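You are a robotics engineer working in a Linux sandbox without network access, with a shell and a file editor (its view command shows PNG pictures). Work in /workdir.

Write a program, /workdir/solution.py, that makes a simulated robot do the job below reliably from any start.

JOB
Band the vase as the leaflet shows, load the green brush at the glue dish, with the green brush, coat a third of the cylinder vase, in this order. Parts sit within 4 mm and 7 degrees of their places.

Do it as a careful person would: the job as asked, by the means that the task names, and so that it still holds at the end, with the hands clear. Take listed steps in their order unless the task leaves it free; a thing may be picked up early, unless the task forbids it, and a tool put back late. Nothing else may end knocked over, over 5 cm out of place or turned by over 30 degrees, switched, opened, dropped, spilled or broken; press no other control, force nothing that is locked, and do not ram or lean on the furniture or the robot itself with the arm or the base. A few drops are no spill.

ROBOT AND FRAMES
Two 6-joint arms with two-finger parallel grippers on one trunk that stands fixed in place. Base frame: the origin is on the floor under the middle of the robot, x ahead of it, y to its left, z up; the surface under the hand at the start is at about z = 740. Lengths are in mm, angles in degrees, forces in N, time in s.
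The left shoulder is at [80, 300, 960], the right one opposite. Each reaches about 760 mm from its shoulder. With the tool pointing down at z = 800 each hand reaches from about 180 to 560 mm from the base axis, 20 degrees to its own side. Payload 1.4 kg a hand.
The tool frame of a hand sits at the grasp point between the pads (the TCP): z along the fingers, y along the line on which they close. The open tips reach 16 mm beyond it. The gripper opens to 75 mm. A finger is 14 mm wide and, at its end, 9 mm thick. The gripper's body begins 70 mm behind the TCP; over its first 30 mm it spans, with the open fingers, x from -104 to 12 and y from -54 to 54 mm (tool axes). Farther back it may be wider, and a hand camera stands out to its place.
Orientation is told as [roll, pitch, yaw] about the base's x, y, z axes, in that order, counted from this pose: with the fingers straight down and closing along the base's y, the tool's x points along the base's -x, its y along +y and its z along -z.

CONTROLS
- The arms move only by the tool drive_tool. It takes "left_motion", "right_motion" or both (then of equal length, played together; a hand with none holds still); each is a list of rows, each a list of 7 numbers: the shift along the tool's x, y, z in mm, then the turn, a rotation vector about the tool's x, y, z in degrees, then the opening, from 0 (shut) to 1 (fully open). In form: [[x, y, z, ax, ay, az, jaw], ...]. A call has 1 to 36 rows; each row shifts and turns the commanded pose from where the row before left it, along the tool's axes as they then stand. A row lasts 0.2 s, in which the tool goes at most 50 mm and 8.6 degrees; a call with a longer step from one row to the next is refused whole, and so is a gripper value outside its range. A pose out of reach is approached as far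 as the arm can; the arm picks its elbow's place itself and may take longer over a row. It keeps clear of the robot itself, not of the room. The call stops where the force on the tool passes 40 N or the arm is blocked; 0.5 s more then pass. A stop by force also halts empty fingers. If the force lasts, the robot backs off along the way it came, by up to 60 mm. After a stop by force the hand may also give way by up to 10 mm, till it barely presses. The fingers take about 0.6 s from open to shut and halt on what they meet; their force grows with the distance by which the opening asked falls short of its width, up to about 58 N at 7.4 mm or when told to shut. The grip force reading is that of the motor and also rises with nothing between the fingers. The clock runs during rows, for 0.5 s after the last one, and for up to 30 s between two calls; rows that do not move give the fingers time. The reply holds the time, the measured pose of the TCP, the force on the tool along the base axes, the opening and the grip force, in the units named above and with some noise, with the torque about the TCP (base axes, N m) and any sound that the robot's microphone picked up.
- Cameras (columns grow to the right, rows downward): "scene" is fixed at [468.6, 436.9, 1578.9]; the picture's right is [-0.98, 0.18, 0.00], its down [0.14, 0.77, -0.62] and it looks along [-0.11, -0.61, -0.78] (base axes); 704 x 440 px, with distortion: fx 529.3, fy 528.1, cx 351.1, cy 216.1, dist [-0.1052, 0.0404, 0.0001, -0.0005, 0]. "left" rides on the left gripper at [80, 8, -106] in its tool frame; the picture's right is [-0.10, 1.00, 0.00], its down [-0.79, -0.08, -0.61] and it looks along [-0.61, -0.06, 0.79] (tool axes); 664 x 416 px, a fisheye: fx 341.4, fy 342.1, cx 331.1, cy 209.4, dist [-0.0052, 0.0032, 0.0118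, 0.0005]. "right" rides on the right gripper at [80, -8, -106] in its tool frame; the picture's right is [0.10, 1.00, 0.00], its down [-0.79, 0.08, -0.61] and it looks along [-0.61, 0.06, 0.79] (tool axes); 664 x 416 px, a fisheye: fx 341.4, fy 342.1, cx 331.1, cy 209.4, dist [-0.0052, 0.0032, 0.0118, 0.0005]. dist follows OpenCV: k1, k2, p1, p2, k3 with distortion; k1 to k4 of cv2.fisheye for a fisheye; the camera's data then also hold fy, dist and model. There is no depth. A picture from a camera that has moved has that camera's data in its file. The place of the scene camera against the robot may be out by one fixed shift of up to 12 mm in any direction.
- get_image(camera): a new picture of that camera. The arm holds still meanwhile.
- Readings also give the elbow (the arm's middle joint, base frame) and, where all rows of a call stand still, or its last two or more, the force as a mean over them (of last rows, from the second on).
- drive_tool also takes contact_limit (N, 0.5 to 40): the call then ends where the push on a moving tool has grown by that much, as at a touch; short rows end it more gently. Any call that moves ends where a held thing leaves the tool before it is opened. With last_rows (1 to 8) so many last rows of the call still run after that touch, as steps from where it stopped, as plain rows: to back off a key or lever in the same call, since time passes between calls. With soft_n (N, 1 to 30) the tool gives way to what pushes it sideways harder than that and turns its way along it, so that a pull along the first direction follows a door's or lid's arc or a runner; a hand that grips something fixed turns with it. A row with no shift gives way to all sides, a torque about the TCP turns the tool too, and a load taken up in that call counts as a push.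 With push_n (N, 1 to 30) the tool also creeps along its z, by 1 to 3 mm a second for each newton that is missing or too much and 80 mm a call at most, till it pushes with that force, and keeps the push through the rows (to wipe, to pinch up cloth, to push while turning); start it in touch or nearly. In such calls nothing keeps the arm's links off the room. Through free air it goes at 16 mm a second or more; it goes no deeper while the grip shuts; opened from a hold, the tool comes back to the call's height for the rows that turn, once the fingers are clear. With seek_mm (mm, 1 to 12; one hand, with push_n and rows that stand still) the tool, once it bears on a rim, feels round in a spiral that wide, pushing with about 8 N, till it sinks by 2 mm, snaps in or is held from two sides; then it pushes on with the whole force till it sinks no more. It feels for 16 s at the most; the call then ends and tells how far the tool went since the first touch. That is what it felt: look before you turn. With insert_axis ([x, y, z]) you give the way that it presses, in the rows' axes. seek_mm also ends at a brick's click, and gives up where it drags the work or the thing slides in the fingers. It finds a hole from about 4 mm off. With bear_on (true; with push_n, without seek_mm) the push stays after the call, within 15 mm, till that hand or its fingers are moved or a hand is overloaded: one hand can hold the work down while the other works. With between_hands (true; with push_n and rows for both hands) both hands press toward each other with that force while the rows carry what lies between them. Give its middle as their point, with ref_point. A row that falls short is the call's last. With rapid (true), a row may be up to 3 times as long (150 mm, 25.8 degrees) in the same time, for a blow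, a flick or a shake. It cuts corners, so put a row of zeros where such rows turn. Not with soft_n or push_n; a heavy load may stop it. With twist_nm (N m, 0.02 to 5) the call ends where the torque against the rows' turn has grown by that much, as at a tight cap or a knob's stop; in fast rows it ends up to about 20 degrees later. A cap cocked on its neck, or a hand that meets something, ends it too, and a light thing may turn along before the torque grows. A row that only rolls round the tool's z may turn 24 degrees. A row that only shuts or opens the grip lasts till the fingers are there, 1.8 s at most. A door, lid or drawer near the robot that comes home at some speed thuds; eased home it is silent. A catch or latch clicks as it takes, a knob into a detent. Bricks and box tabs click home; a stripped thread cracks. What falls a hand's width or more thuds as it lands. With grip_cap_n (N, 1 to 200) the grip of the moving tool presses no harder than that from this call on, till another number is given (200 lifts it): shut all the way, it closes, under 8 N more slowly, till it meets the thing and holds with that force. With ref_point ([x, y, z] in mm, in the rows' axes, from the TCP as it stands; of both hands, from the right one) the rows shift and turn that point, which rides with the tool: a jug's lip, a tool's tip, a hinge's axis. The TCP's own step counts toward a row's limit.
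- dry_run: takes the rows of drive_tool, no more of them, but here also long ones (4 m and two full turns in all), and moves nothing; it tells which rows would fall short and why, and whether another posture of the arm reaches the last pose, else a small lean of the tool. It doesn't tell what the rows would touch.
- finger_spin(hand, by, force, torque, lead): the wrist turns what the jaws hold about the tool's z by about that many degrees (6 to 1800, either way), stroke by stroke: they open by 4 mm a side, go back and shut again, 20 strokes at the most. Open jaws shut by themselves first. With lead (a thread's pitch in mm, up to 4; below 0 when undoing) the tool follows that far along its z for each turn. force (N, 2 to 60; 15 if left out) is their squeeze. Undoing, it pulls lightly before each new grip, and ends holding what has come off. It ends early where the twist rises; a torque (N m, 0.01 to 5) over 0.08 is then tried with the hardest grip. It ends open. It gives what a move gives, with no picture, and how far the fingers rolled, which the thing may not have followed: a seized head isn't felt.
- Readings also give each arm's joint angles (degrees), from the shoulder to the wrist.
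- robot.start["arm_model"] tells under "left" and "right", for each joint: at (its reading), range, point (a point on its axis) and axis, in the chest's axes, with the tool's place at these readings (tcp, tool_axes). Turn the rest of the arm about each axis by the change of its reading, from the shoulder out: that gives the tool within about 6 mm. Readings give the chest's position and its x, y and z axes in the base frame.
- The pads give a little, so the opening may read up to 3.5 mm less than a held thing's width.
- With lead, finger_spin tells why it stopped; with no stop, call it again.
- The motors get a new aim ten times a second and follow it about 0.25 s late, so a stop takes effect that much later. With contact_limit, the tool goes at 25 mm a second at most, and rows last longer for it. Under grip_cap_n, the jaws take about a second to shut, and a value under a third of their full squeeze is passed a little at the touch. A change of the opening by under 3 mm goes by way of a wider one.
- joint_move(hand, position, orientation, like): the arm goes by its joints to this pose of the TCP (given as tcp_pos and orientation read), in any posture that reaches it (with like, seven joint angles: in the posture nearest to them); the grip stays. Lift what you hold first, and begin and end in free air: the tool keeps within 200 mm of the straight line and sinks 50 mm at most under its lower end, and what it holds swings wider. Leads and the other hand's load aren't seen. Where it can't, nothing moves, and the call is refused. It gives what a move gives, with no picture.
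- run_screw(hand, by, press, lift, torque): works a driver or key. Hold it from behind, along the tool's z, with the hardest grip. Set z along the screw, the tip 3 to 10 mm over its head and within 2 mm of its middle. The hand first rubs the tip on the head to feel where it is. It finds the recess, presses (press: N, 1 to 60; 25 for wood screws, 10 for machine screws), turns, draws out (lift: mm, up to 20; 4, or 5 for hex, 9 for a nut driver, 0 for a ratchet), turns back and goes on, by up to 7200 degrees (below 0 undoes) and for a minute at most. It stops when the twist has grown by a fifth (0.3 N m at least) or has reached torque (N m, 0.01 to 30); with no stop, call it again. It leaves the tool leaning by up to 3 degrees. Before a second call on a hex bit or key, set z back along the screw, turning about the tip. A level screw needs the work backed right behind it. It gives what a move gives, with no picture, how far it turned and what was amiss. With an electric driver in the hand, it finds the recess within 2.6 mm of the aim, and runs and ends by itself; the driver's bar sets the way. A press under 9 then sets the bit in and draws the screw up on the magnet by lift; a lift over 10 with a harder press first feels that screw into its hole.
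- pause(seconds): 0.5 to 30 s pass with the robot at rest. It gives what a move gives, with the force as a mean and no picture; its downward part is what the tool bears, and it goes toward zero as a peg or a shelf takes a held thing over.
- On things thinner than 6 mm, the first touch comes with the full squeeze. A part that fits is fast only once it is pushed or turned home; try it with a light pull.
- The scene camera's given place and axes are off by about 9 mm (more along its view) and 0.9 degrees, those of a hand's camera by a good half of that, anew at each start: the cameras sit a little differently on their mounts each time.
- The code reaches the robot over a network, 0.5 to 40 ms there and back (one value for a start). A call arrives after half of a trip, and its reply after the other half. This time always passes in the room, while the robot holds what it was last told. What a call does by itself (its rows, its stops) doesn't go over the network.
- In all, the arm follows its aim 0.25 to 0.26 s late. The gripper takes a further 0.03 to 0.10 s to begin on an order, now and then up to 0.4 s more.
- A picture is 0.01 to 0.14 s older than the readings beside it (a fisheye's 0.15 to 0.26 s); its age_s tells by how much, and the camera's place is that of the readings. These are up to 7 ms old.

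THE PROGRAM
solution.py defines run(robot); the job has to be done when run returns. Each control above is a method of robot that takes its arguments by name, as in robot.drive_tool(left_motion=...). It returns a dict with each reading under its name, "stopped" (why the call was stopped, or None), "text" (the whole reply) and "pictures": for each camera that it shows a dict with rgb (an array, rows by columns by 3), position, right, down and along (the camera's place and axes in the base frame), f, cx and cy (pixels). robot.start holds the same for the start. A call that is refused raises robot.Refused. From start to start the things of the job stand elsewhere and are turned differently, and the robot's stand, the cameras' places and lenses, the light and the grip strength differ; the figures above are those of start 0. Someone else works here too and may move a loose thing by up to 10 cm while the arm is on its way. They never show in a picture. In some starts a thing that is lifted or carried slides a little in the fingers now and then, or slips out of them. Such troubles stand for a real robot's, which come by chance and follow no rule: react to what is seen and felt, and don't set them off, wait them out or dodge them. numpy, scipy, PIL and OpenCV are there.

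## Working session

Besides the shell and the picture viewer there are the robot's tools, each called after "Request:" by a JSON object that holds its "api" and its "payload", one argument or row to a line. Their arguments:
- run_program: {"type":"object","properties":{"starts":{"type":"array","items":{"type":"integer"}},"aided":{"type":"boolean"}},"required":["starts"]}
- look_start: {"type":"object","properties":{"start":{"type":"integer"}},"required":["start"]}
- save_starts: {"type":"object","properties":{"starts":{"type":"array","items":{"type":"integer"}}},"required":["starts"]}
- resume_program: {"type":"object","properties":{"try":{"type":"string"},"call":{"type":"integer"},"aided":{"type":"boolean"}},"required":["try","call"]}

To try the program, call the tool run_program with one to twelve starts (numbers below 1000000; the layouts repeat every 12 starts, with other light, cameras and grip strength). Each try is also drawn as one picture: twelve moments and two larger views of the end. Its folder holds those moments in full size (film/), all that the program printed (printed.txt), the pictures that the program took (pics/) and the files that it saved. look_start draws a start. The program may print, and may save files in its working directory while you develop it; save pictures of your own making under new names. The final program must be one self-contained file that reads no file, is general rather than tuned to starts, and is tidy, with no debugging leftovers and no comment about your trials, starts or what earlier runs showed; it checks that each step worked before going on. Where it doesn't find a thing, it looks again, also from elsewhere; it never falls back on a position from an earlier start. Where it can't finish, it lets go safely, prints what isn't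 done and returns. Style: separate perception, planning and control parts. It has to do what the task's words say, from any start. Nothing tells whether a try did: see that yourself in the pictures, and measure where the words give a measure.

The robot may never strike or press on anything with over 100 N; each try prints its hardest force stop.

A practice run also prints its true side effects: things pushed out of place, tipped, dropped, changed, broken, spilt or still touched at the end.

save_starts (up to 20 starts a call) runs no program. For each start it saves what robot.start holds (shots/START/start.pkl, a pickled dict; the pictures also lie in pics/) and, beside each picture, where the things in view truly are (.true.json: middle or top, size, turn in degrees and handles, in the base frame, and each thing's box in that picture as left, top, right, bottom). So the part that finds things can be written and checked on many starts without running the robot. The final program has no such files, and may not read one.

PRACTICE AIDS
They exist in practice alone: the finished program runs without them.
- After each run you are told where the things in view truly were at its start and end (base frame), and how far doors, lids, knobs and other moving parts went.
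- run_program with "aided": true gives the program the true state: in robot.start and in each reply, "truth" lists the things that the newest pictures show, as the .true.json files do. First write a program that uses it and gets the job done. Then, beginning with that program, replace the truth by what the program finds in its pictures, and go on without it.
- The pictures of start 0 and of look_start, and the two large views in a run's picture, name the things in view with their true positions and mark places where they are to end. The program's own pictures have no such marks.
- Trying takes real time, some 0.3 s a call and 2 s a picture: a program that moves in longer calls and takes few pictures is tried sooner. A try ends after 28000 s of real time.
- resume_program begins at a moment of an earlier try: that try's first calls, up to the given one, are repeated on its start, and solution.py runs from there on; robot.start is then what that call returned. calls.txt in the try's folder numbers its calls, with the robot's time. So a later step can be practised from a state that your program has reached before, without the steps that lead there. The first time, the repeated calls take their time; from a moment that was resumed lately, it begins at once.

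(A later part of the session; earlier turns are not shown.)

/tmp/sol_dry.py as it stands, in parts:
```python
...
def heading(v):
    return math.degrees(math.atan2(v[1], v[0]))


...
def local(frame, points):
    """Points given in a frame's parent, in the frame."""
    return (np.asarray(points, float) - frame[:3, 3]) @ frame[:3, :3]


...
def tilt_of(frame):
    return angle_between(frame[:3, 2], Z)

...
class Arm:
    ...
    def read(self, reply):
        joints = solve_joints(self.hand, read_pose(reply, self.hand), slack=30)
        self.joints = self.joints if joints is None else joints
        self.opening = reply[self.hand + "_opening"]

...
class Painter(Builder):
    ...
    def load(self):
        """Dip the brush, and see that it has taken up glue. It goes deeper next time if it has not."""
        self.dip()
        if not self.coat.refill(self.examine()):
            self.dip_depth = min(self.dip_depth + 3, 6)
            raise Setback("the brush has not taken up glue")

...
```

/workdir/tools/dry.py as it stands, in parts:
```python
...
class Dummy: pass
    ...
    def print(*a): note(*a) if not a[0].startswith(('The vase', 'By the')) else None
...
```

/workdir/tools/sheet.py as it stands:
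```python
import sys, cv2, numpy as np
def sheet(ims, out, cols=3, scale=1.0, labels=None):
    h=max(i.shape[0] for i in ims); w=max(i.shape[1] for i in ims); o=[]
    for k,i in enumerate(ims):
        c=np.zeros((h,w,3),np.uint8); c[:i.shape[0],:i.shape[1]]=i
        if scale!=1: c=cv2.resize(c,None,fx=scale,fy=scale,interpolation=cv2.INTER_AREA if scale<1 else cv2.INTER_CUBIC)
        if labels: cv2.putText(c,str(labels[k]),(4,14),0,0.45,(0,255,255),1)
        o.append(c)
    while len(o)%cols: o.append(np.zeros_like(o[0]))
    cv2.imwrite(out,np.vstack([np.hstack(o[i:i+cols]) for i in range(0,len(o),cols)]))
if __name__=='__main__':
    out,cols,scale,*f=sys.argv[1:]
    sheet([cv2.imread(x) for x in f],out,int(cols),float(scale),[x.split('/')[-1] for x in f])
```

```bash
cd /workdir; cat tools/dev.py; cat > tools/roll.py <<'E'
# roll.py RUN... : believed against true pose of the brush in the painter's hand
exec(open('/workdir/tools/dev.py').read())
for run in sys.argv[1:]:
    folder = glob.glob(f'/workdir/runs/{run}*')[0]; shots = pickle.load(open(folder + '/shots.pkl', 'rb'))[0]; print('==', run)
    for k, s in enumerate(shots):
        if s['held'].get('left', ('',))[0] != 'brush' or s['cam'] != 'left': continue
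        t = next((t for t in s['truth'] or [] if 'green' in t['name']), None)
        H = s['held']['left'][1]; T = s['tools']['left']; B = T @ H
        roll = math.degrees(math.atan2(H[1, 1], abs(H[0, 1]))) * np.sign(H[0, 1]); piv = math.degrees(math.atan2(-H[0, 0], H[2, 0]))
        if t: print(f"V{k} n{s['n']} open {s['postures']['left']['opening']:.1f} roll {roll:5.0f} pivot {piv:5.1f} tilt {tilt_of(B):4.0f} true {t['tilt']:4} yaw {heading(B[:3,0]):5.0f} true {t['yaw']:5} d {local(T, np.array(t['centre'])) - H[:3,3]} H {H[:3,3]} q {s['postures']['left']['joints'].round()}")
E
OMP_NUM_THREADS=1 python tools/roll.py 036_start76 036_start78
```

```text
import glob, pickle, json, sys, time, os
for f in sorted(glob.glob('/workdir/src/*.py')): exec(compile(open(f).read(), f, 'exec'))
sys.path.insert(0, '/workdir/tools')
from sheet import sheet
np.set_printoptions(precision=2, suppress=True, linewidth=200)
def load_start(i): return pickle.load(open(f'/workdir/shots/{i}/start.pkl', 'rb'))
def start_truth(i):
    th = {}
    for c in ['scene', 'left', 'right']:
        for k in range(i % 12, 32, 12):
            for t in json.load(open(f'/workdir/shots/{k}/pics/000_{c}.true.json'))['things']: th[t['name']] = t
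    return th
def canvas(view, s=2, gamma=0.8, mask=False):
    im = (255 * np.clip(view.rgb / 1.15, 0, 1) ** gamma).astype(np.uint8)[..., ::-1].copy()
    if mask: im[view.free * view.open_to < 9000] = (im[view.free * view.open_to < 9000] * [1, 0.6, 1]).astype(np.uint8)
    return cv2.resize(im, None, fx=s, fy=s, interpolation=cv2.INTER_CUBIC)
def dots(im, px, s=2, col=(0, 0, 255), r=1):
    for u in px:
        if abs(u).max() < 3000: cv2.circle(im, tuple(np.round(((u + 0.5) * s - 0.5) * 8).astype(int)), int(r * 8), col, -1, cv2.LINE_AA, 3)
def draw(im, view, shape, frame, s=2, col=(0, 0, 255), r=1):
    P = carry(frame, shape(local(frame, view.eye)).points); dots(im, view.project(P)[view.sees(P)], s, col, r)
def around(im, view, point, s=2, size=90):
    u = np.round(view.project(point) * s).astype(int); p = cv2.copyMakeBorder(im, size * s, size * s, size * s, size * s, 0)
    u = np.clip(u, 0, [im.shape[1], im.shape[0]]); return p[u[1]:u[1] + 2 * size * s, u[0]:u[0] + 2 * size * s]
def fit_mount(view, hand, opening):
    view.pose = nominal_mount(hand); T = transport(view.eye, np.zeros(3))
    m = align([view], finger_shape(hand, opening), pose(), T @ np.diag(np.square([4.5, 3.5, 5, .3, .05, .3])) @ T.T, 800)
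    view.pose = view.given
    return inverse(m.pose) @ nominal_mount(hand), m.support
def mask_hand(view, hand, mount, opening):
    tool = view.pose @ inverse(mount)
    for hull in gripper_hulls(hand, opening): view.hide(carry(tool, hull))
def fit_params(make, p, groups, sig, rounds=4, width=(2, 1.2, 0.8, 0.7, 0.7, 0.7, 0.7, 0.7)):
    """make(p)->shape; groups: list of [views, pose, spread]; joint fit of shape parameters."""
    p = np.array(p, float); p0 = p.copy(); n = len(p); sig = np.broadcast_to(sig, n)
    for it in range(rounds):
        H = np.diag(1 / sig ** 2.); bb = (p0 - p) / sig ** 2; sup = []; poses = []
        for views, guess, spread in groups:
            cov = np.diag(np.square(spread)) if np.ndim(spread) == 1 else spread
            m = align(views, make(p), guess, cov, 100); sup.append(m.support); poses.append(m.pose); A = []; y = []
            for v in views:
                eye = local(m.pose, v.eye); out = make(p)(eye); pts, px, nr = out.in_view(v, m.pose); vis = v.sees(pts)
                if vis.sum() < 3: continue
                J, pl, su = edges_near(v, out, m.pose, np.zeros((6, 6))); vote = su * np.exp(-.5 * (pl / width[it]) ** 2); j = vote.argmax(1); w = np.sqrt(vote.max(1)); r = pl[np.arange(len(j)), j]
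                try: Jp = np.stack([((v.project(carry(m.pose, make(p + 1e-4 * e)(eye).points)) - px) * nr).sum(1)[vis] / 1e-4 for e in np.eye(n)], 1)
                except ValueError: continue
                A.append(np.c_[Jp, J] * w[:, None]); y.append(r * w)
            if not A: continue
            A = np.vstack(A); y = np.concatenate(y); N = A.T @ A / .6 ** 2; b = A.T @ y / .6 ** 2; P = np.linalg.inv(cov + 1e-6 * np.eye(6)); N[n:, n:] += P; b[n:] -= P @ difference(m.pose, guess)
            K = N[:n, n:] @ np.linalg.inv(N[n:, n:]); H += N[:n, :n] - K @ N[n:, :n]; bb += b[:n] - K @ b[n:]
        p = p + np.linalg.solve(H, bb); print(it, 'support', np.percentile(sup, [0, 10, 50, 90]), p)
    return p, poses

NAMES = dict(pedestal='pedestal', vase='cylinder vase', wide='wide', lipped='lipped', brush='green brush', dish='dish', leaflet='leaflet', board='project board')
def pick_truth(truths, n):
    return next((t for k, t in truths.items() if NAMES[n] in k), None)
def load_pic(path):
    p = json.load(open(path[:-4] + '.json')); p['rgb'] = cv2.imread(path)[..., ::-1]; return p
def load_run(folder, only=None):
    """views of a rig run, with poses, masks and the truth restated in the run's own gauge"""
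    shots, log, cal = pickle.load(open(folder + '/shots.pkl', 'rb')); C = Calibration(); vars(C).update(cal)
    files = sorted(f for f in glob.glob(folder + '/pics/*.png') if not os.path.basename(f).startswith('000_'))[-len(shots):]
    truths = {}; out = []
    for s in shots[::-1]:
        for t in s['truth'] or []: truths[t['name']] = t
    for s, f in zip(shots, files):
        for t in s['truth'] or []: truths[t['name']] = t
        if only and not only(s): continue
        v = View(load_pic(f)); v.pose = s['pose']; v.shot = s; v.label = s['label']; v.cam = s['cam']; v.file = f; v.truths = dict(truths); v.cal = C; v.posture = None if s['cam'] == 'scene' else Posture(**s['postures'][s['cam']])
        for h in HANDS:
            P = Posture(**s['postures'][h])
            if h == s['cam']:
                for hull in gripper_hulls(h, P.opening): v.hide(carry(s['tools'][h], hull))
            else: v.hide_behind_balls(body_balls(C.frames(h, P.joints), hand_balls(h, P.opening)))
        v.hide_behind_boxes(TRUNK[:3])
        out.append(v)
    return out, C
def true_pose(v, n):
    """upright pose of a thing's centre in the gauge of the run"""
    B = pick_truth(v.truths, 'board'); t = pick_truth(v.truths, n)
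    G = v.cal.board @ inverse(flat_pose(*B['centre'][:2], BOARD_Z, B['yaw']))
    return G @ flat_pose(*t['centre'], t['yaw']), t['tilt']
== 036_start76
V68 n191 open 7.4 roll    -0 pivot   9.9 tilt   51 true   54 yaw   -60 true -60.0 d [ 0.01  2.72 -3.65] H [-13.31   0.    60.76] q [-22.  52. 100. -35. 132. -25.]
V69 n193 open 7.4 roll     1 pivot  10.4 tilt   90 true   92 yaw   -30 true -30.0 d [ 0.79  3.25 -2.04] H [-13.22  -0.    60.66] q [-37.  18. 134. -38.  84.  -5.]
V71 n197 open 7.4 roll     2 pivot   9.6 tilt   90 true   91 yaw   -29 true -30.0 d [ 2.15  2.4  -3.55] H [-14.38   0.87  62.49] q [-37.  18. 134. -38.  84.  -5.]
V72 n199 open 7.4 roll     2 pivot  10.0 tilt   90 true   91 yaw   -75 true -74.0 d [ 4.19 -2.28 -3.02] H [-13.56  -0.33  62.39] q [ -5.  58.  48.  55. 133.  59.]
V73 n203 open 7.4 roll     2 pivot   9.7 tilt   91 true   91 yaw   -75 true -74.0 d [ 3.38 -5.15 -1.91] H [-13.88   1.02  62.46] q [ -5.  54.  54.  51. 134.  58.]
V74 n205 open 6.6 roll     2 pivot   9.7 tilt   90 true   82 yaw   -31 true -30.0 d [ 2.01  1.08 -2.58] H [-13.88   1.02  62.46] q [-37.  18. 136. -40.  84.  -6.]
V76 n209 open 6.6 roll   -16 pivot  10.4 tilt   73 true   82 yaw   -30 true -30.0 d [ 1.61  1.42 -4.27] H [-13.37   1.02  64.37] q [-37.  18. 136. -40.  84.  -6.]
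V77 n211 open 6.5 roll   -17 pivot  11.0 tilt   84 true   85 yaw  -100 true -99.0 d [ 2.14 -5.66 -2.4 ] H [-12.81  -0.2   64.24] q [-23.  42.  75.  25. 155.  58.]
V78 n217 open 6.6 roll   -18 pivot  10.3 tilt   90 true   82 yaw   -96 true -95.0 d [-0.76 -6.01 -3.36] H [-10.85   0.45  64.4 ] q [-23.  32.  95.   4. 153.  55.]
V79 n223 open 6.3 roll   -33 pivot  10.7 tilt   83 true   88 yaw   -83 true -83.0 d [-1.02 -4.11 -3.91] H [-10.85   0.36  64.33] q [-29.  17. 123. -23. 136.  44.]
V80 n229 open 6.2 roll   -35 pivot  10.7 tilt   90 true   92 yaw   -71 true -71.0 d [ 0.78 -3.69 -4.8 ] H [-11.42   0.58  64.33] q [-40.   7. 140. -38. 113.  42.]
V81 n235 open 6.2 roll   -35 pivot  11.3 tilt   83 true   82 yaw   -60 true -58.0 d [ 2.61 -1.41 -2.63] H [-11.9   -0.91  64.22] q [-53.   1. 144. -36.  90.  27.]
V82 n241 open 6.1 roll   -35 pivot  10.6 tilt   82 true   79 yaw   -55 true -54.0 d [ 6.16 -1.55 -0.38] H [-12.41  -0.11  64.36] q [-58.  -3. 129.  -6.  82.  22.]
V83 n246 open 6.1 roll   -34 pivot  10.1 tilt   69 true   66 yaw   -43 true -42.0 d [ 7.57 -0.39  2.03] H [-12.24  -0.12  64.47] q [-65.   7.  99.  29.  72.  -6.]
V84 n252 open 6.1 roll   -38 pivot   8.6 tilt   76 true   75 yaw   -32 true -31.0 d [6.63 0.68 2.76] H [-10.51  -0.08  64.8 ] q [-75.  17.  86.  39.  54. -12.]
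V85 n257 open 6.1 roll   -38 pivot   8.9 tilt   69 true   69 yaw   -19 true -19.0 d [6.34 2.77 2.98] H [-10.43  -0.21  64.75] q [-80.  31.  62.  60.  46. -37.]
V86 n263 open 6.1 roll   -38 pivot   8.9 tilt  102 true  102 yaw  -102 true -103.0 d [-2.48 -5.63 -0.56] H [-10.11  -0.16  64.74] q [-21.  26. 112.  -7. 159.  89.]
V87 n268 open 6.1 roll   -41 pivot   8.4 tilt   90 true   91 yaw   -30 true -30.0 d [ 3.25  0.13 -0.73] H [-10.09   0.76  64.83] q [-46.  22. 136. -46.  69.  34.]
V89 n272 open 6.1 roll   -40 pivot   9.4 tilt   91 true   91 yaw   -31 true -30.0 d [ 2.45  1.3  -4.87] H [-9.47 -0.82 68.3 ] q [-46.  22. 136. -46.  69.  34.]
V90 n274 open 6.1 roll   -41 pivot  10.0 tilt   90 true   91 yaw   -55 true -54.0 d [ 3.42 -4.83  0.22] H [-9.11 -0.1  68.2 ] q [-23.  48.  49.  60.  97.  69.]
V91 n278 open 6.1 roll   -39 pivot   9.9 tilt   90 true   90 yaw   -55 true -55.0 d [ 3.18 -4.65  0.64] H [-8.95 -0.97 68.21] q [-22.  51.  45.  62.  98.  68.]
V92 n280 open 6.1 roll   -39 pivot   9.9 tilt   90 true   90 yaw   -30 true -29.0 d [ 2.44  2.94 -3.61] H [-8.95 -0.97 68.21] q [-46.  21. 135. -42.  68.  32.]
V94 n284 open 6.1 roll   -38 pivot   9.9 tilt   92 true   90 yaw   -30 true -29.0 d [ 4.48  1.86 -5.33] H [-11.22  -0.08  69.47] q [-46.  21. 135. -42.  68.  32.]
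V95 n287 open 6.1 roll   -38 pivot   9.9 tilt   90 true   88 yaw  -108 true -108.0 d [-1.46 -6.68 -4.26] H [-10.23  -0.19  69.46] q [-21.  32.  94.  23. 162.  94.]
V96 n292 open 6.3 roll   -34 pivot   9.8 tilt   98 true   92 yaw   -96 true -101.0 d [-2.45 -4.64 -5.16] H [-10.51  -1.03  69.49] q [-26.  16. 126. -21. 150.  68.]
V97 n297 open 6.3 roll   -36 pivot  13.5 tilt   90 true   86 yaw   -84 true -87.0 d [ 1.51 -1.45 -5.95] H [-14.36  -2.34  68.79] q [-37.   4. 139. -29. 126.  50.]
V98 n303 open 6.3 roll   -37 pivot  15.6 tilt  102 true   97 yaw   -73 true -78.0 d [ 2.27 -2.58 -6.5 ] H [-15.75  -2.26  68.27] q [-58.  -5. 133.  -9.  91.  53.]
V99 n308 open 6.3 roll   -38 pivot  18.2 tilt   91 true   86 yaw   -68 true -71.0 d [ 5.92 -1.85 -4.43] H [-18.8   -2.47  67.58] q [-62.  -1. 124.   1.  84.  38.]
V100 n313 open 6.3 roll   -53 pivot  19.3 tilt  104 true  112 yaw   -49 true -53.0 d [ 5.32 -3.36 -1.97] H [-19.02  -2.05  67.25] q [-81.  21.  85.  38.  49.  39.]
V111 n351 open 6.7 roll     0 pivot  10.2 tilt   21 true   34 yaw   -51 true -51.0 d [ 0.95  1.04 -6.75] H [-13.97   0.    61.32] q [ -7.  55. 116. -65. 143. -61.]
V112 n353 open 6.7 roll     2 pivot  11.4 tilt   90 true  100 yaw   -30 true -30.0 d [ 7.37  3.18 -5.53] H [-17.06  -0.02  61.02] q [-37.  18. 134. -36.  84.  -6.]
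V114 n357 open 6.7 roll    16 pivot  10.3 tilt  103 true  100 yaw   -30 true -30.0 d [ 2.95  1.93 -2.86] H [-12.59   0.79  57.77] q [-37.  18. 134. -36.  84.  -6.]
V115 n359 open 6.7 roll   -14 pivot  10.0 tilt   90 true  112 yaw   -75 true -75.0 d [ 1.31 -4.89 -1.11] H [-9.88  0.09 57.86] q [ -7.  51.  62.  44. 131.  69.]
V116 n363 open 6.7 roll    14 pivot  10.7 tilt   89 true  104 yaw   -76 true -75.0 d [ 3.1  -4.93  0.48] H [-10.97   1.13  57.75] q [ -6.  69.  27.  69. 134.  48.]
V117 n365 open 7.1 roll    14 pivot  10.7 tilt   90 true  109 yaw   -30 true -29.0 d [-0.92  2.64 -2.48] H [-10.97   1.13  57.75] q [-34.  18. 133. -37.  89. -17.]
V119 n369 open 7.1 roll    31 pivot  12.2 tilt  106 true  109 yaw   -30 true -29.0 d [ 2.88  2.49 -3.56] H [-14.59   1.53  59.  ] q [-34.  18. 133. -37.  89. -17.]
V120 n371 open 7.1 roll    33 pivot  13.5 tilt   92 true   93 yaw  -101 true -101.0 d [ 4.85 -2.64 -0.37] H [-15.42   0.5   58.63] q [-23.  46.  65.  57. 160.  42.]
V121 n376 open 6.7 roll    35 pivot  13.4 tilt   98 true  104 yaw   -97 true -97.0 d [ 5.81 -1.59 -0.58] H [-16.22  -0.25  58.67] q [-25.  33.  89.  29. 157.  29.]
V122 n381 open 6.6 roll    37 pivot  13.4 tilt   90 true  100 yaw   -84 true -85.0 d [ 6.7   0.5  -1.69] H [-16.26  -0.5   58.65] q [-29.  20. 116.  -8. 148.  -6.]
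V123 n386 open 6.5 roll    41 pivot  13.1 tilt   98 true  110 yaw   -73 true -72.0 d [ 3.59  1.77 -2.56] H [-15.53  -0.44  58.74] q [-38.   9. 133. -26. 129. -19.]
V124 n391 open 6.5 roll    53 pivot  12.6 tilt   98 true   98 yaw   -60 true -60.0 d [ 3.61  6.08 -0.44] H [-15.26   0.16  58.89] q [-50.   7. 103.  22. 107. -38.]
V125 n396 open 6.5 roll    53 pivot  12.4 tilt  100 true  100 yaw   -56 true -56.0 d [ 3.6   6.28 -1.18] H [-15.2    0.82  58.95] q [-55.   9. 101.  22. 100. -41.]
V126 n401 open 6.5 roll    52 pivot  12.4 tilt  100 true  101 yaw   -36 true -36.0 d [0.06 7.01 0.54] H [-15.2    0.47  58.94] q [-66.  29.  56.  59.  80. -62.]
V127 n406 open 6.4 roll    52 pivot  12.4 tilt  100 true   99 yaw   -32 true -35.0 d [2.3  6.02 1.52] H [-15.11   0.54  58.96] q [-68.  35.  47.  63.  76. -66.]
V128 n411 open 6.3 roll    52 pivot   9.5 tilt   90 true   90 yaw   -30 true -31.0 d [-3.33  4.61 -3.33] H [-12.29   0.64  59.71] q [-27.  24. 138. -52. 100. -52.]
V130 n415 open 6.3 roll    51 pivot   7.7 tilt   88 true   89 yaw   -32 true -31.0 d [-1.    5.18 -5.62] H [-14.5    0.64  61.73] q [-28.  24. 138. -52. 100. -52.]
V131 n417 open 6.3 roll    52 pivot   7.8 tilt   91 true   91 yaw    15 true  16.0 d [-3.94  9.13  0.79] H [-14.67  -0.16  61.71] q [-31.  49.  52.  57.  75. -93.]
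V132 n421 open 6.2 roll    53 pivot   7.7 tilt   90 true   89 yaw    14 true  15.0 d [-3.93  8.97  1.24] H [-14.72   0.17  61.73] q [-30.  48.  52.  57.  77. -92.]
V133 n423 open 6.2 roll    53 pivot   7.7 tilt   90 true   88 yaw   -30 true -28.0 d [-4.03  4.28 -5.72] H [-14.72   0.17  61.73] q [-29.  25. 140. -56.  98. -53.]
V135 n429 open 6.2 roll    53 pivot  10.1 tilt   90 true   88 yaw   -46 true -46.0 d [ 2.62  8.2  -1.48] H [-17.34  -0.35  61.12] q [-11.  49.  59.  47. 118. -23.]
V136 n433 open 6.2 roll    52 pivot   9.9 tilt   90 true   89 yaw   -45 true -44.0 d [ 2.81  6.31 -1.25] H [-17.01   0.7   61.19] q [-12.  48.  60.  46. 116. -23.]
V137 n436 open 5.1 roll    52 pivot   9.9 tilt   90 true   87 yaw   -30 true -31.0 d [-4.74  3.71 -3.65] H [-17.01   0.7   61.19] q [-40.  22. 142. -54.  88. -56.]
V139 n440 open 5.1 roll    52 pivot   8.5 tilt   89 true   87 yaw   -31 true -31.0 d [-1.5   3.47 -4.03] H [-20.34   0.17  61.94] q [-40.  22. 142. -54.  88. -56.]
V140 n442 open 5.1 roll    52 pivot   8.5 tilt   84 true   82 yaw   -93 true -93.0 d [ 3.84  1.16 -3.57] H [-20.13  -0.44  61.94] q [-21.  52.  67.  25. 164.  -9.]
V141 n447 open 5.1 roll    51 pivot  10.2 tilt   90 true   88 yaw   -90 true -86.0 d [-4.18  1.42 -5.35] H [-20.98   0.12  61.34] q [-20.  42.  83.  15. 161.  -6.]
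V142 n452 open 5.0 roll    48 pivot  14.8 tilt   83 true   83 yaw   -78 true -74.0 d [-5.92  1.83 -5.08] H [-26.28   1.25  59.65] q [-24.  29. 109. -10. 152. -26.]
V143 n457 open 5.1 roll    49 pivot  15.8 tilt   90 true   90 yaw   -66 true -62.0 d [-6.2   3.03 -5.02] H [-27.43   0.53  59.2 ] q [-31.  15. 130. -27. 134. -33.]
V144 n462 open 5.1 roll    47 pivot  16.3 tilt   80 true   82 yaw   -61 true -58.0 d [-5.48  1.28 -6.23] H [-28.97   2.83  58.92] q [-33.  13. 137. -37. 131. -46.]
V145 n467 open 5.3 roll    48 pivot  13.6 tilt   76 true   79 yaw   -49 true -41.0 d [-9.64  4.88  0.97] H [-26.29   3.7   60.27] q [-46.   1. 116.  11. 106. -62.]
V146 n472 open 5.3 roll    61 pivot   8.5 tilt   75 true   71 yaw   -30 true -13.0 d [-23.54   6.24  -0.26] H [-20.81   2.51  62.87] q [ -67.    1.  116.   11.   67. -100.]
V147 n476 open 4.9 roll    89 pivot  10.5 tilt  112 true   77 yaw   -97 true -83.0 d [-16.27  -0.72   0.09] H [-23.18   2.75  62.17] q [-22.  47.  59.  64. 157.   7.]
V148 n481 open 4.7 roll    44 pivot   9.8 tilt   89 true   91 yaw  -102 true -76.0 d [-42.34  -3.76 -17.38] H [-22.38   2.9   62.43] q [-22.  49.  65.  57. 165.  32.]
V149 n486 open 4.7 roll    43 pivot  10.9 tilt   98 true  100 yaw   -91 true -71.0 d [-40.92  -4.65 -17.32] H [-23.33   3.98  61.96] q [-25.  25. 110.   1. 157.   5.]
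V150 n491 open 4.7 roll    57 pivot  14.8 tilt   90 true   80 yaw   -30 true  -7.0 d [-43.04  -6.79 -18.3 ] H [-27.23   9.96  59.78] q [-37.  26. 143. -62.  99. -59.]
V151 n495 open 4.7 roll    57 pivot  14.8 tilt   90 true   79 yaw   -12 true  11.0 d [-43.    -4.85 -17.08] H [-27.23   9.96  59.78] q [-42.  27. 139. -60.  77. -65.]
V153 n502 open 4.7 roll    57 pivot  29.4 tilt   90 true   80 yaw   -12 true  -3.0 d [-26.81  -9.02  -8.6 ] H [-41.93  13.33  50.7 ] q [-47.  25. 136. -50.  87. -66.]
V155 n509 open 4.7 roll    59 pivot  30.6 tilt   93 true   82 yaw   -53 true -45.0 d [-22.83  -8.03  -7.74] H [-41.32  10.72  50.09] q [ -5.  41.  83.  24. 159.  -5.]
V156 n513 open 4.7 roll    59 pivot  30.6 tilt   88 true   76 yaw   -62 true -53.0 d [-23.83 -10.01  -5.71] H [-41.32  10.72  50.09] q [-26.  42.  98. -27. 155. -41.]
V157 n517 open 4.7 roll    59 pivot  30.6 tilt  146 true  137 yaw  -120 true -127.0 d [-26.09 -16.44  -0.9 ] H [-41.32  10.72  50.09] q [-39.  36.  94.  51. 132.  87.]
== 036_start78
V62 n165 open 7.1 roll    -0 pivot  10.6 tilt  102 true  119 yaw   -89 true -90.0 d [ 1.37  2.75 -4.54] H [-19.67   0.    60.66] q [ -4.  54.  94.  18. 166. -90.]
V63 n167 open 7.1 roll     1 pivot   7.3 tilt   90 true   74 yaw   -30 true -31.0 d [ 2.94  4.1  -6.02] H [-16.41   0.45  61.81] q [-17.  30. 121. -43. 104.   3.]
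V65 n171 open 7.1 roll   -42 pivot   7.2 tilt  132 true   73 yaw   -31 true -31.0 d [ 2.42  4.57 -1.56] H [-15.5   -0.37  56.85] q [-17.  30. 121. -43. 104.   3.]
V66 n173 open 7.1 roll     5 pivot   5.0 tilt   89 true   78 yaw   -50 true -51.0 d [ 1.28  2.04 -0.62] H [-12.97   0.56  57.44] q [  6.  57.  50.  41. 130.  42.]
V67 n177 open 7.1 roll    20 pivot   6.2 tilt   89 true   89 yaw   -50 true -50.0 d [ 3.07  3.04 -1.33] H [-16.18   0.88  57.17] q [  6.  59.  45.  45. 130.  28.]
V68 n179 open 6.8 roll    20 pivot   6.2 tilt   90 true   83 yaw   -30 true -30.0 d [-0.06  3.13 -2.45] H [-16.18   0.88  57.17] q [-15.  32. 120. -46. 107. -15.]
V70 n185 open 6.8 roll    35 pivot   5.6 tilt   90 true   94 yaw    28 true  32.0 d [-0.17  4.24  2.67] H [-18.86   0.82  57.38] q [-22.  55.  46.  48.  64. -76.]
V71 n189 open 6.8 roll    35 pivot   8.1 tilt   91 true   95 yaw    29 true  30.0 d [0.4  3.95 3.53] H [-20.02   0.15  56.55] q [-20.  54.  46.  49.  67. -77.]
V72 n192 open 6.7 roll    35 pivot   8.1 tilt   90 true   96 yaw   -30 true -29.0 d [ 5.08  5.37 -0.06] H [-20.02   0.15  56.55] q [-23.  22. 111. -12. 100. -31.]
V74 n198 open 6.7 roll    36 pivot   8.9 tilt   91 true   96 yaw   -42 true -41.0 d [ 4.36  5.53 -0.17] H [-19.48   0.18  56.27] q [  4.  56.  52.  39. 125.   2.]
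V75 n202 open 6.6 roll    37 pivot   9.4 tilt   90 true   97 yaw   -43 true -43.0 d [3.58 2.94 0.86] H [-18.65   0.75  56.08] q [  4.  57.  49.  41. 126.   3.]
V76 n206 open 6.7 roll    37 pivot   9.4 tilt   90 true   97 yaw   -12 true -12.0 d [0.76 5.21 0.69] H [-18.65   0.75  56.08] q [-26.  27. 102.  -8.  85. -44.]
V78 n214 open 6.6 roll    37 pivot   9.8 tilt   19 true   11 yaw   -68 true -66.0 d [ 4.65 -1.44 -3.2 ] H [-19.63   0.86  55.97] q [-49.  26. 129. -65.  99.  73.]
V91 n261 open 7.5 roll    -0 pivot  10.2 tilt   48 true   45 yaw   -90 true -89.0 d [-1.49  4.48 -5.29] H [-14.51   0.    62.08] q [-25.  38. 104.  -7. 156. -91.]
V92 n263 open 7.5 roll    -0 pivot   9.2 tilt   90 true   94 yaw   -30 true -30.0 d [ 0.09  4.93 -4.88] H [-11.94   0.13  62.31] q [-18.  28. 120. -38. 101.   4.]
V94 n267 open 7.5 roll     3 pivot  10.9 tilt   92 true   94 yaw   -30 true -30.0 d [ 2.98  5.58 -1.75] H [-14.44  -0.72  58.51] q [-18.  28. 120. -38. 101.   4.]
V95 n269 open 7.5 roll     3 pivot  11.0 tilt   90 true   88 yaw   -42 true -42.0 d [1.82 2.23 1.53] H [-11.86  -0.03  58.5 ] q [  1.  54.  52.  39. 118.  31.]
V96 n273 open 7.4 roll     1 pivot  10.9 tilt   91 true   90 yaw   -40 true -40.0 d [1.64 2.08 0.8 ] H [-11.61   0.2   58.52] q [ -1.  53.  53.  38. 115.  31.]
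V97 n275 open 7.4 roll     1 pivot  10.9 tilt   90 true   89 yaw   -30 true -30.0 d [ 0.38  2.91 -0.99] H [-11.61   0.2   58.52] q [-18.  28. 117. -34. 102.   3.]
V99 n279 open 7.4 roll     2 pivot  11.1 tilt   90 true   88 yaw   -32 true -30.0 d [ 3.37  5.12 -2.79] H [-15.41  -2.04  60.17] q [-18.  28. 117. -34. 102.   3.]
V100 n281 open 7.4 roll     1 pivot  10.7 tilt   92 true   92 yaw   -87 true -87.0 d [ 1.86 -2.24 -3.1 ] H [-12.28  -0.11  60.33] q [-10.  38.  79.  28. 158.  57.]
V101 n286 open 7.4 roll    -1 pivot  10.1 tilt   83 true   83 yaw   -84 true -84.0 d [ 1.47 -2.41 -2.61] H [-10.83   0.7   60.46] q [ -8.  32.  91.  19. 159.  44.]
V102 n292 open 7.4 roll    -1 pivot  10.5 tilt   90 true   90 yaw   -72 true -72.0 d [ 1.52 -1.48 -4.1 ] H [-11.08   0.86  60.38] q [-12.  14. 122. -14. 145.  29.]
V103 n298 open 7.4 roll    -1 pivot  11.8 tilt   83 true   83 yaw   -60 true -59.0 d [ 3.19  1.72 -3.67] H [-12.63   0.22  60.13] q [-20.   3. 136. -26. 128.   9.]
V104 n304 open 7.4 roll    -2 pivot  11.2 tilt   86 true   85 yaw   -48 true -48.0 d [ 3.86  2.31 -1.88] H [-11.75   0.22  60.28] q [-35.  -8. 132.  -6. 102.   3.]
V105 n309 open 7.4 roll    -3 pivot  11.4 tilt   79 true   79 yaw   -35 true -35.0 d [ 4.22  5.04 -1.51] H [-12.57   0.03  60.24] q [-48.  -9. 133.  -5.  81. -16.]
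V106 n314 open 6.8 roll    -4 pivot  11.4 tilt   82 true   78 yaw   -23 true -23.0 d [1.89 6.1  1.22] H [-12.33   0.03  60.24] q [-57.   3. 100.  31.  67. -30.]
V107 n319 open 6.7 roll    -5 pivot  11.5 tilt   70 true   62 yaw   -19 true -19.0 d [-0.2   6.99  0.5 ] H [-11.97  -0.07  60.22] q [-59.   3. 102.  30.  64. -47.]
V108 n324 open 6.7 roll    -9 pivot  11.4 tilt   82 true   70 yaw     1 true   1.0 d [-1.64  5.93  2.31] H [-10.87  -0.05  60.24] q [-71.  33.  58.  68.  45. -64.]
V109 n329 open 6.7 roll   -24 pivot  12.3 tilt   92 true   92 yaw  -101 true -101.0 d [ 0.42 -4.59 -1.73] H [-12.11  -0.33  60.13] q [ -8.  39.  77.  54. 161. 108.]
V110 n334 open 6.7 roll   -24 pivot  11.4 tilt   90 true   88 yaw   -30 true -31.0 d [ 1.22  2.27 -2.69] H [-11.54  -1.13  60.33] q [-23.  28. 119. -36.  93.  26.]
V112 n338 open 6.7 roll   -25 pivot  12.9 tilt   89 true   87 yaw   -32 true -31.0 d [ 5.03  2.45 -5.56] H [-15.81  -1.08  62.97] q [-23.  28. 119. -36.  93.  26.]
V113 n340 open 6.7 roll   -26 pivot  12.3 tilt   89 true   89 yaw   -61 true -61.0 d [ 6.95 -1.61 -5.34] H [-15.77  -0.71  63.15] q [  6.  58.  53.  36. 133.  77.]
V114 n344 open 6.6 roll   -25 pivot  12.0 tilt   90 true   85 yaw   -62 true -62.0 d [ 4.06 -2.28 -3.83] H [-14.73  -0.73  63.24] q [  6.  58.  52.  36. 134.  77.]
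V115 n346 open 6.2 roll   -25 pivot  12.0 tilt   90 true   79 yaw   -30 true -29.0 d [ 6.39  2.63 -2.45] H [-14.73  -0.73  63.24] q [-23.  27. 120. -37.  91.  27.]
V117 n350 open 6.2 roll   -38 pivot  11.6 tilt   77 true   79 yaw   -30 true -29.0 d [ 4.62  2.31 -4.93] H [-12.95  -0.27  65.98] q [-23.  27. 121. -37.  91.  27.]
V118 n352 open 6.2 roll   -36 pivot  11.0 tilt   98 true   97 yaw   -96 true -96.0 d [ 0.18 -6.3  -4.32] H [-12.41  -0.12  66.11] q [ -9.  23. 108.  13. 162. 101.]
V119 n358 open 6.3 roll   -38 pivot  10.8 tilt   90 true   89 yaw   -85 true -86.0 d [ 4.95 -5.47 -4.82] H [-12.12   0.47  66.16] q [-14.   9. 132. -19. 150.  69.]
V120 n364 open 6.0 roll   -40 pivot  11.2 tilt  102 true  103 yaw   -73 true -74.0 d [ 6.02 -6.75 -4.04] H [-11.57   0.31  66.08] q [-30.  -9. 139. -13. 120.  70.]
V121 n370 open 6.0 roll   -41 pivot  12.0 tilt   94 true   95 yaw   -61 true -62.0 d [ 7.19 -4.7  -3.86] H [-11.15   0.21  65.92] q [-46. -14. 140. -12.  95.  49.]
V122 n376 open 6.0 roll   -41 pivot  12.7 tilt  101 true  102 yaw   -49 true -51.0 d [ 8.59 -4.47 -2.74] H [-12.52   0.2   65.77] q [-64.  -8. 136. -12.  67.  43.]
V123 n382 open 6.2 roll   -39 pivot  14.1 tilt   90 true   89 yaw   -44 true -48.0 d [ 6.89 -0.53 -3.33] H [-14.02  -1.01  65.46] q [-65.  -3. 127.  -3.  64.  26.]
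V124 n388 open 6.0 roll   -40 pivot  15.0 tilt  105 true  103 yaw   -24 true -30.0 d [ 5.83 -0.03 -0.52] H [-14.83  -0.39  65.27] q [-75.  28.  69.  54.  45.   9.]
V125 n393 open 6.0 roll   -39 pivot  14.5 tilt   93 true   91 yaw   -20 true -24.0 d [ 4.32  2.66 -0.44] H [-14.81  -0.39  65.37] q [-73.  35.  56.  62.  47.  -8.]
V126 n399 open 6.0 roll   -42 pivot  18.7 tilt   90 true   92 yaw   -30 true -34.0 d [ 5.48  2.13 -3.7 ] H [-17.77  -1.45  64.78] q [-27.  28. 116. -29.  81.  40.]
V128 n403 open 6.0 roll   -41 pivot  22.8 tilt   91 true   93 yaw   -32 true -34.0 d [ 6.33  1.68 -1.87] H [-18.49  -1.3   63.48] q [-27.  28. 116. -29.  81.  40.]
V129 n405 open 5.7 roll   -40 pivot  22.9 tilt   90 true   90 yaw   -61 true -62.0 d [ 3.74 -2.85  0.37] H [-17.4   -1.34  63.45] q [ -1.  55.  47.  45. 111.  86.]
V130 n410 open 5.7 roll    -8 pivot  23.1 tilt   90 true   65 yaw   -42 true -42.0 d [ 4.19 -0.06  0.75] H [-16.27   0.22  63.39] q [ -3.  53.  51.  45. 108.  40.]
V131 n414 open 5.7 roll    -8 pivot  23.3 tilt   91 true   65 yaw   -41 true -42.0 d [2.88 0.46 0.21] H [-15.67  -0.38  63.32] q [ -3.  54.  49.  45. 108.  39.]
V132 n416 open 5.7 roll    -8 pivot  23.3 tilt   90 true   61 yaw   -30 true -31.0 d [ 2.69  2.16 -1.46] H [-15.67  -0.38  63.32] q [-21.  27. 106. -10.  94.  12.]
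V134 n421 open 5.5 roll   -40 pivot  25.2 tilt   61 true   61 yaw   -32 true -31.0 d [ 6.64  4.12 -2.59] H [-19.21  -2.4   64.69] q [-21.  26. 106. -10.  94.  12.]
V135 n423 open 5.5 roll   -40 pivot  23.4 tilt   92 true   92 yaw  -106 true -106.0 d [-0.31 -4.57 -4.03] H [-16.7   -1.33  65.36] q [-11.  48.  59.  45. 153. 106.]
V136 n428 open 5.5 roll   -43 pivot  23.2 tilt   83 true   86 yaw  -102 true -99.0 d [ 3.26 -2.17 -3.22] H [-17.03  -2.01  65.41] q [-11.  44.  63.  44. 151.  98.]
V137 n433 open 6.4 roll   -43 pivot  21.1 tilt   90 true   91 yaw   -90 true -89.0 d [ 3.46 -4.75 -3.75] H [-14.69   0.27  66.09] q [-13.  23. 104.   6. 145.  84.]
V138 n439 open 6.5 roll   -44 pivot  19.8 tilt   83 true   83 yaw   -78 true -76.0 d [ 5.45 -4.23 -2.42] H [-12.94   0.88  66.43] q [-16.  10. 121.  -5. 136.  66.]
V139 n444 open 6.2 roll   -23 pivot  18.7 tilt   90 true   68 yaw   -65 true -63.0 d [ 3.78 -0.4  -2.99] H [-10.65   1.22  66.73] q [-22.   1. 131. -14. 123.  41.]
V140 n450 open 6.2 roll   -39 pivot  19.0 tilt   79 true   71 yaw   -53 true -51.0 d [ 9.44 -1.37  1.91] H [-10.23   3.35  66.6 ] q [-37.  -6. 122.   8.  99.  34.]
V141 n455 open 6.2 roll   -41 pivot  16.2 tilt   86 true   78 yaw   -42 true -42.0 d [ 3.7  -2.03  1.08] H [-5.96  3.56 67.13] q [-53.  -7. 126.   3.  75.  27.]
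V142 n460 open 6.2 roll   -41 pivot  16.4 tilt   78 true   72 yaw   -30 true -28.0 d [8.5  3.53 3.01] H [-7.88  2.23 67.14] q [-63.  -1. 118.  13.  59.   5.]
V143 n465 open 6.2 roll   -44 pivot  13.8 tilt   82 true   78 yaw   -17 true -17.0 d [4.82 3.23 4.09] H [-6.21  3.23 67.51] q [-67.  18.  79.  50.  53.  -8.]
V144 n470 open 6.1 roll   -44 pivot  13.5 tilt   70 true   65 yaw   -13 true -13.0 d [2.86 5.68 4.83] H [-5.95  2.27 67.59] q [-68.  20.  76.  54.  54. -27.]
V145 n476 open 6.2 roll   -42 pivot  13.2 tilt   90 true   84 yaw   -30 true -29.0 d [4.31 0.45 0.25] H [-4.9   2.83 67.6 ] q [-26.  27. 120. -35.  87.  42.]
V147 n480 open 6.2 roll   -44 pivot  12.8 tilt   88 true   84 yaw   -30 true -29.0 d [ 8.09  0.91 -4.12] H [-8.88  2.47 72.14] q [-26.  27. 120. -35.  87.  42.]
V148 n483 open 6.2 roll   -46 pivot  11.9 tilt   91 true   89 yaw   -61 true -60.0 d [ 4.   -4.88 -2.61] H [-5.9   2.54 72.29] q [  3.  53.  52.  44. 123.  98.]
V149 n487 open 5.6 roll   -47 pivot  11.9 tilt   90 true   89 yaw   -61 true -61.0 d [ 0.84 -4.94 -0.77] H [-5.23  1.98 72.3 ] q [  3.  52.  54.  43. 124.  98.]
V150 n489 open 5.6 roll   -47 pivot  11.9 tilt   90 true   89 yaw   -30 true -29.0 d [ 4.04  1.15 -5.3 ] H [-5.23  1.98 72.3 ] q [-27.  27. 123. -40.  86.  47.]
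V152 n493 open 5.6 roll   -45 pivot  12.9 tilt   92 true   89 yaw   -30 true -29.0 d [ 7.84 -0.09 -5.63] H [-9.06  2.96 72.76] q [-27.  27. 123. -40.  86.  47.]
V153 n496 open 5.6 roll   -42 pivot  12.4 tilt   92 true   86 yaw   -95 true -94.0 d [-0.67 -7.39 -4.88] H [-5.65  2.98 72.82] q [ -8.  21. 107.  22. 159. 105.]
V154 n501 open 6.4 roll   -42 pivot  12.9 tilt   98 true   91 yaw   -91 true -94.0 d [-5.8  -7.4  -6.35] H [-5.59  2.17 72.76] q [-11.  12. 122.  -0. 155.  94.]
V155 n506 open 5.5 roll   -44 pivot  18.4 tilt   89 true   84 yaw   -78 true -81.0 d [ 2.82 -6.29 -7.88] H [-12.38   1.28  72.23] q [-22.  -5. 141. -17. 132.  66.]
V156 n511 open 3.6 roll   -44 pivot  20.9 tilt  102 true  101 yaw   -66 true -72.0 d [ 4.71 -7.18 -6.81] H [-15.44  -0.35  71.7 ] q [-44. -14. 136.  -4.  94.  62.]
```

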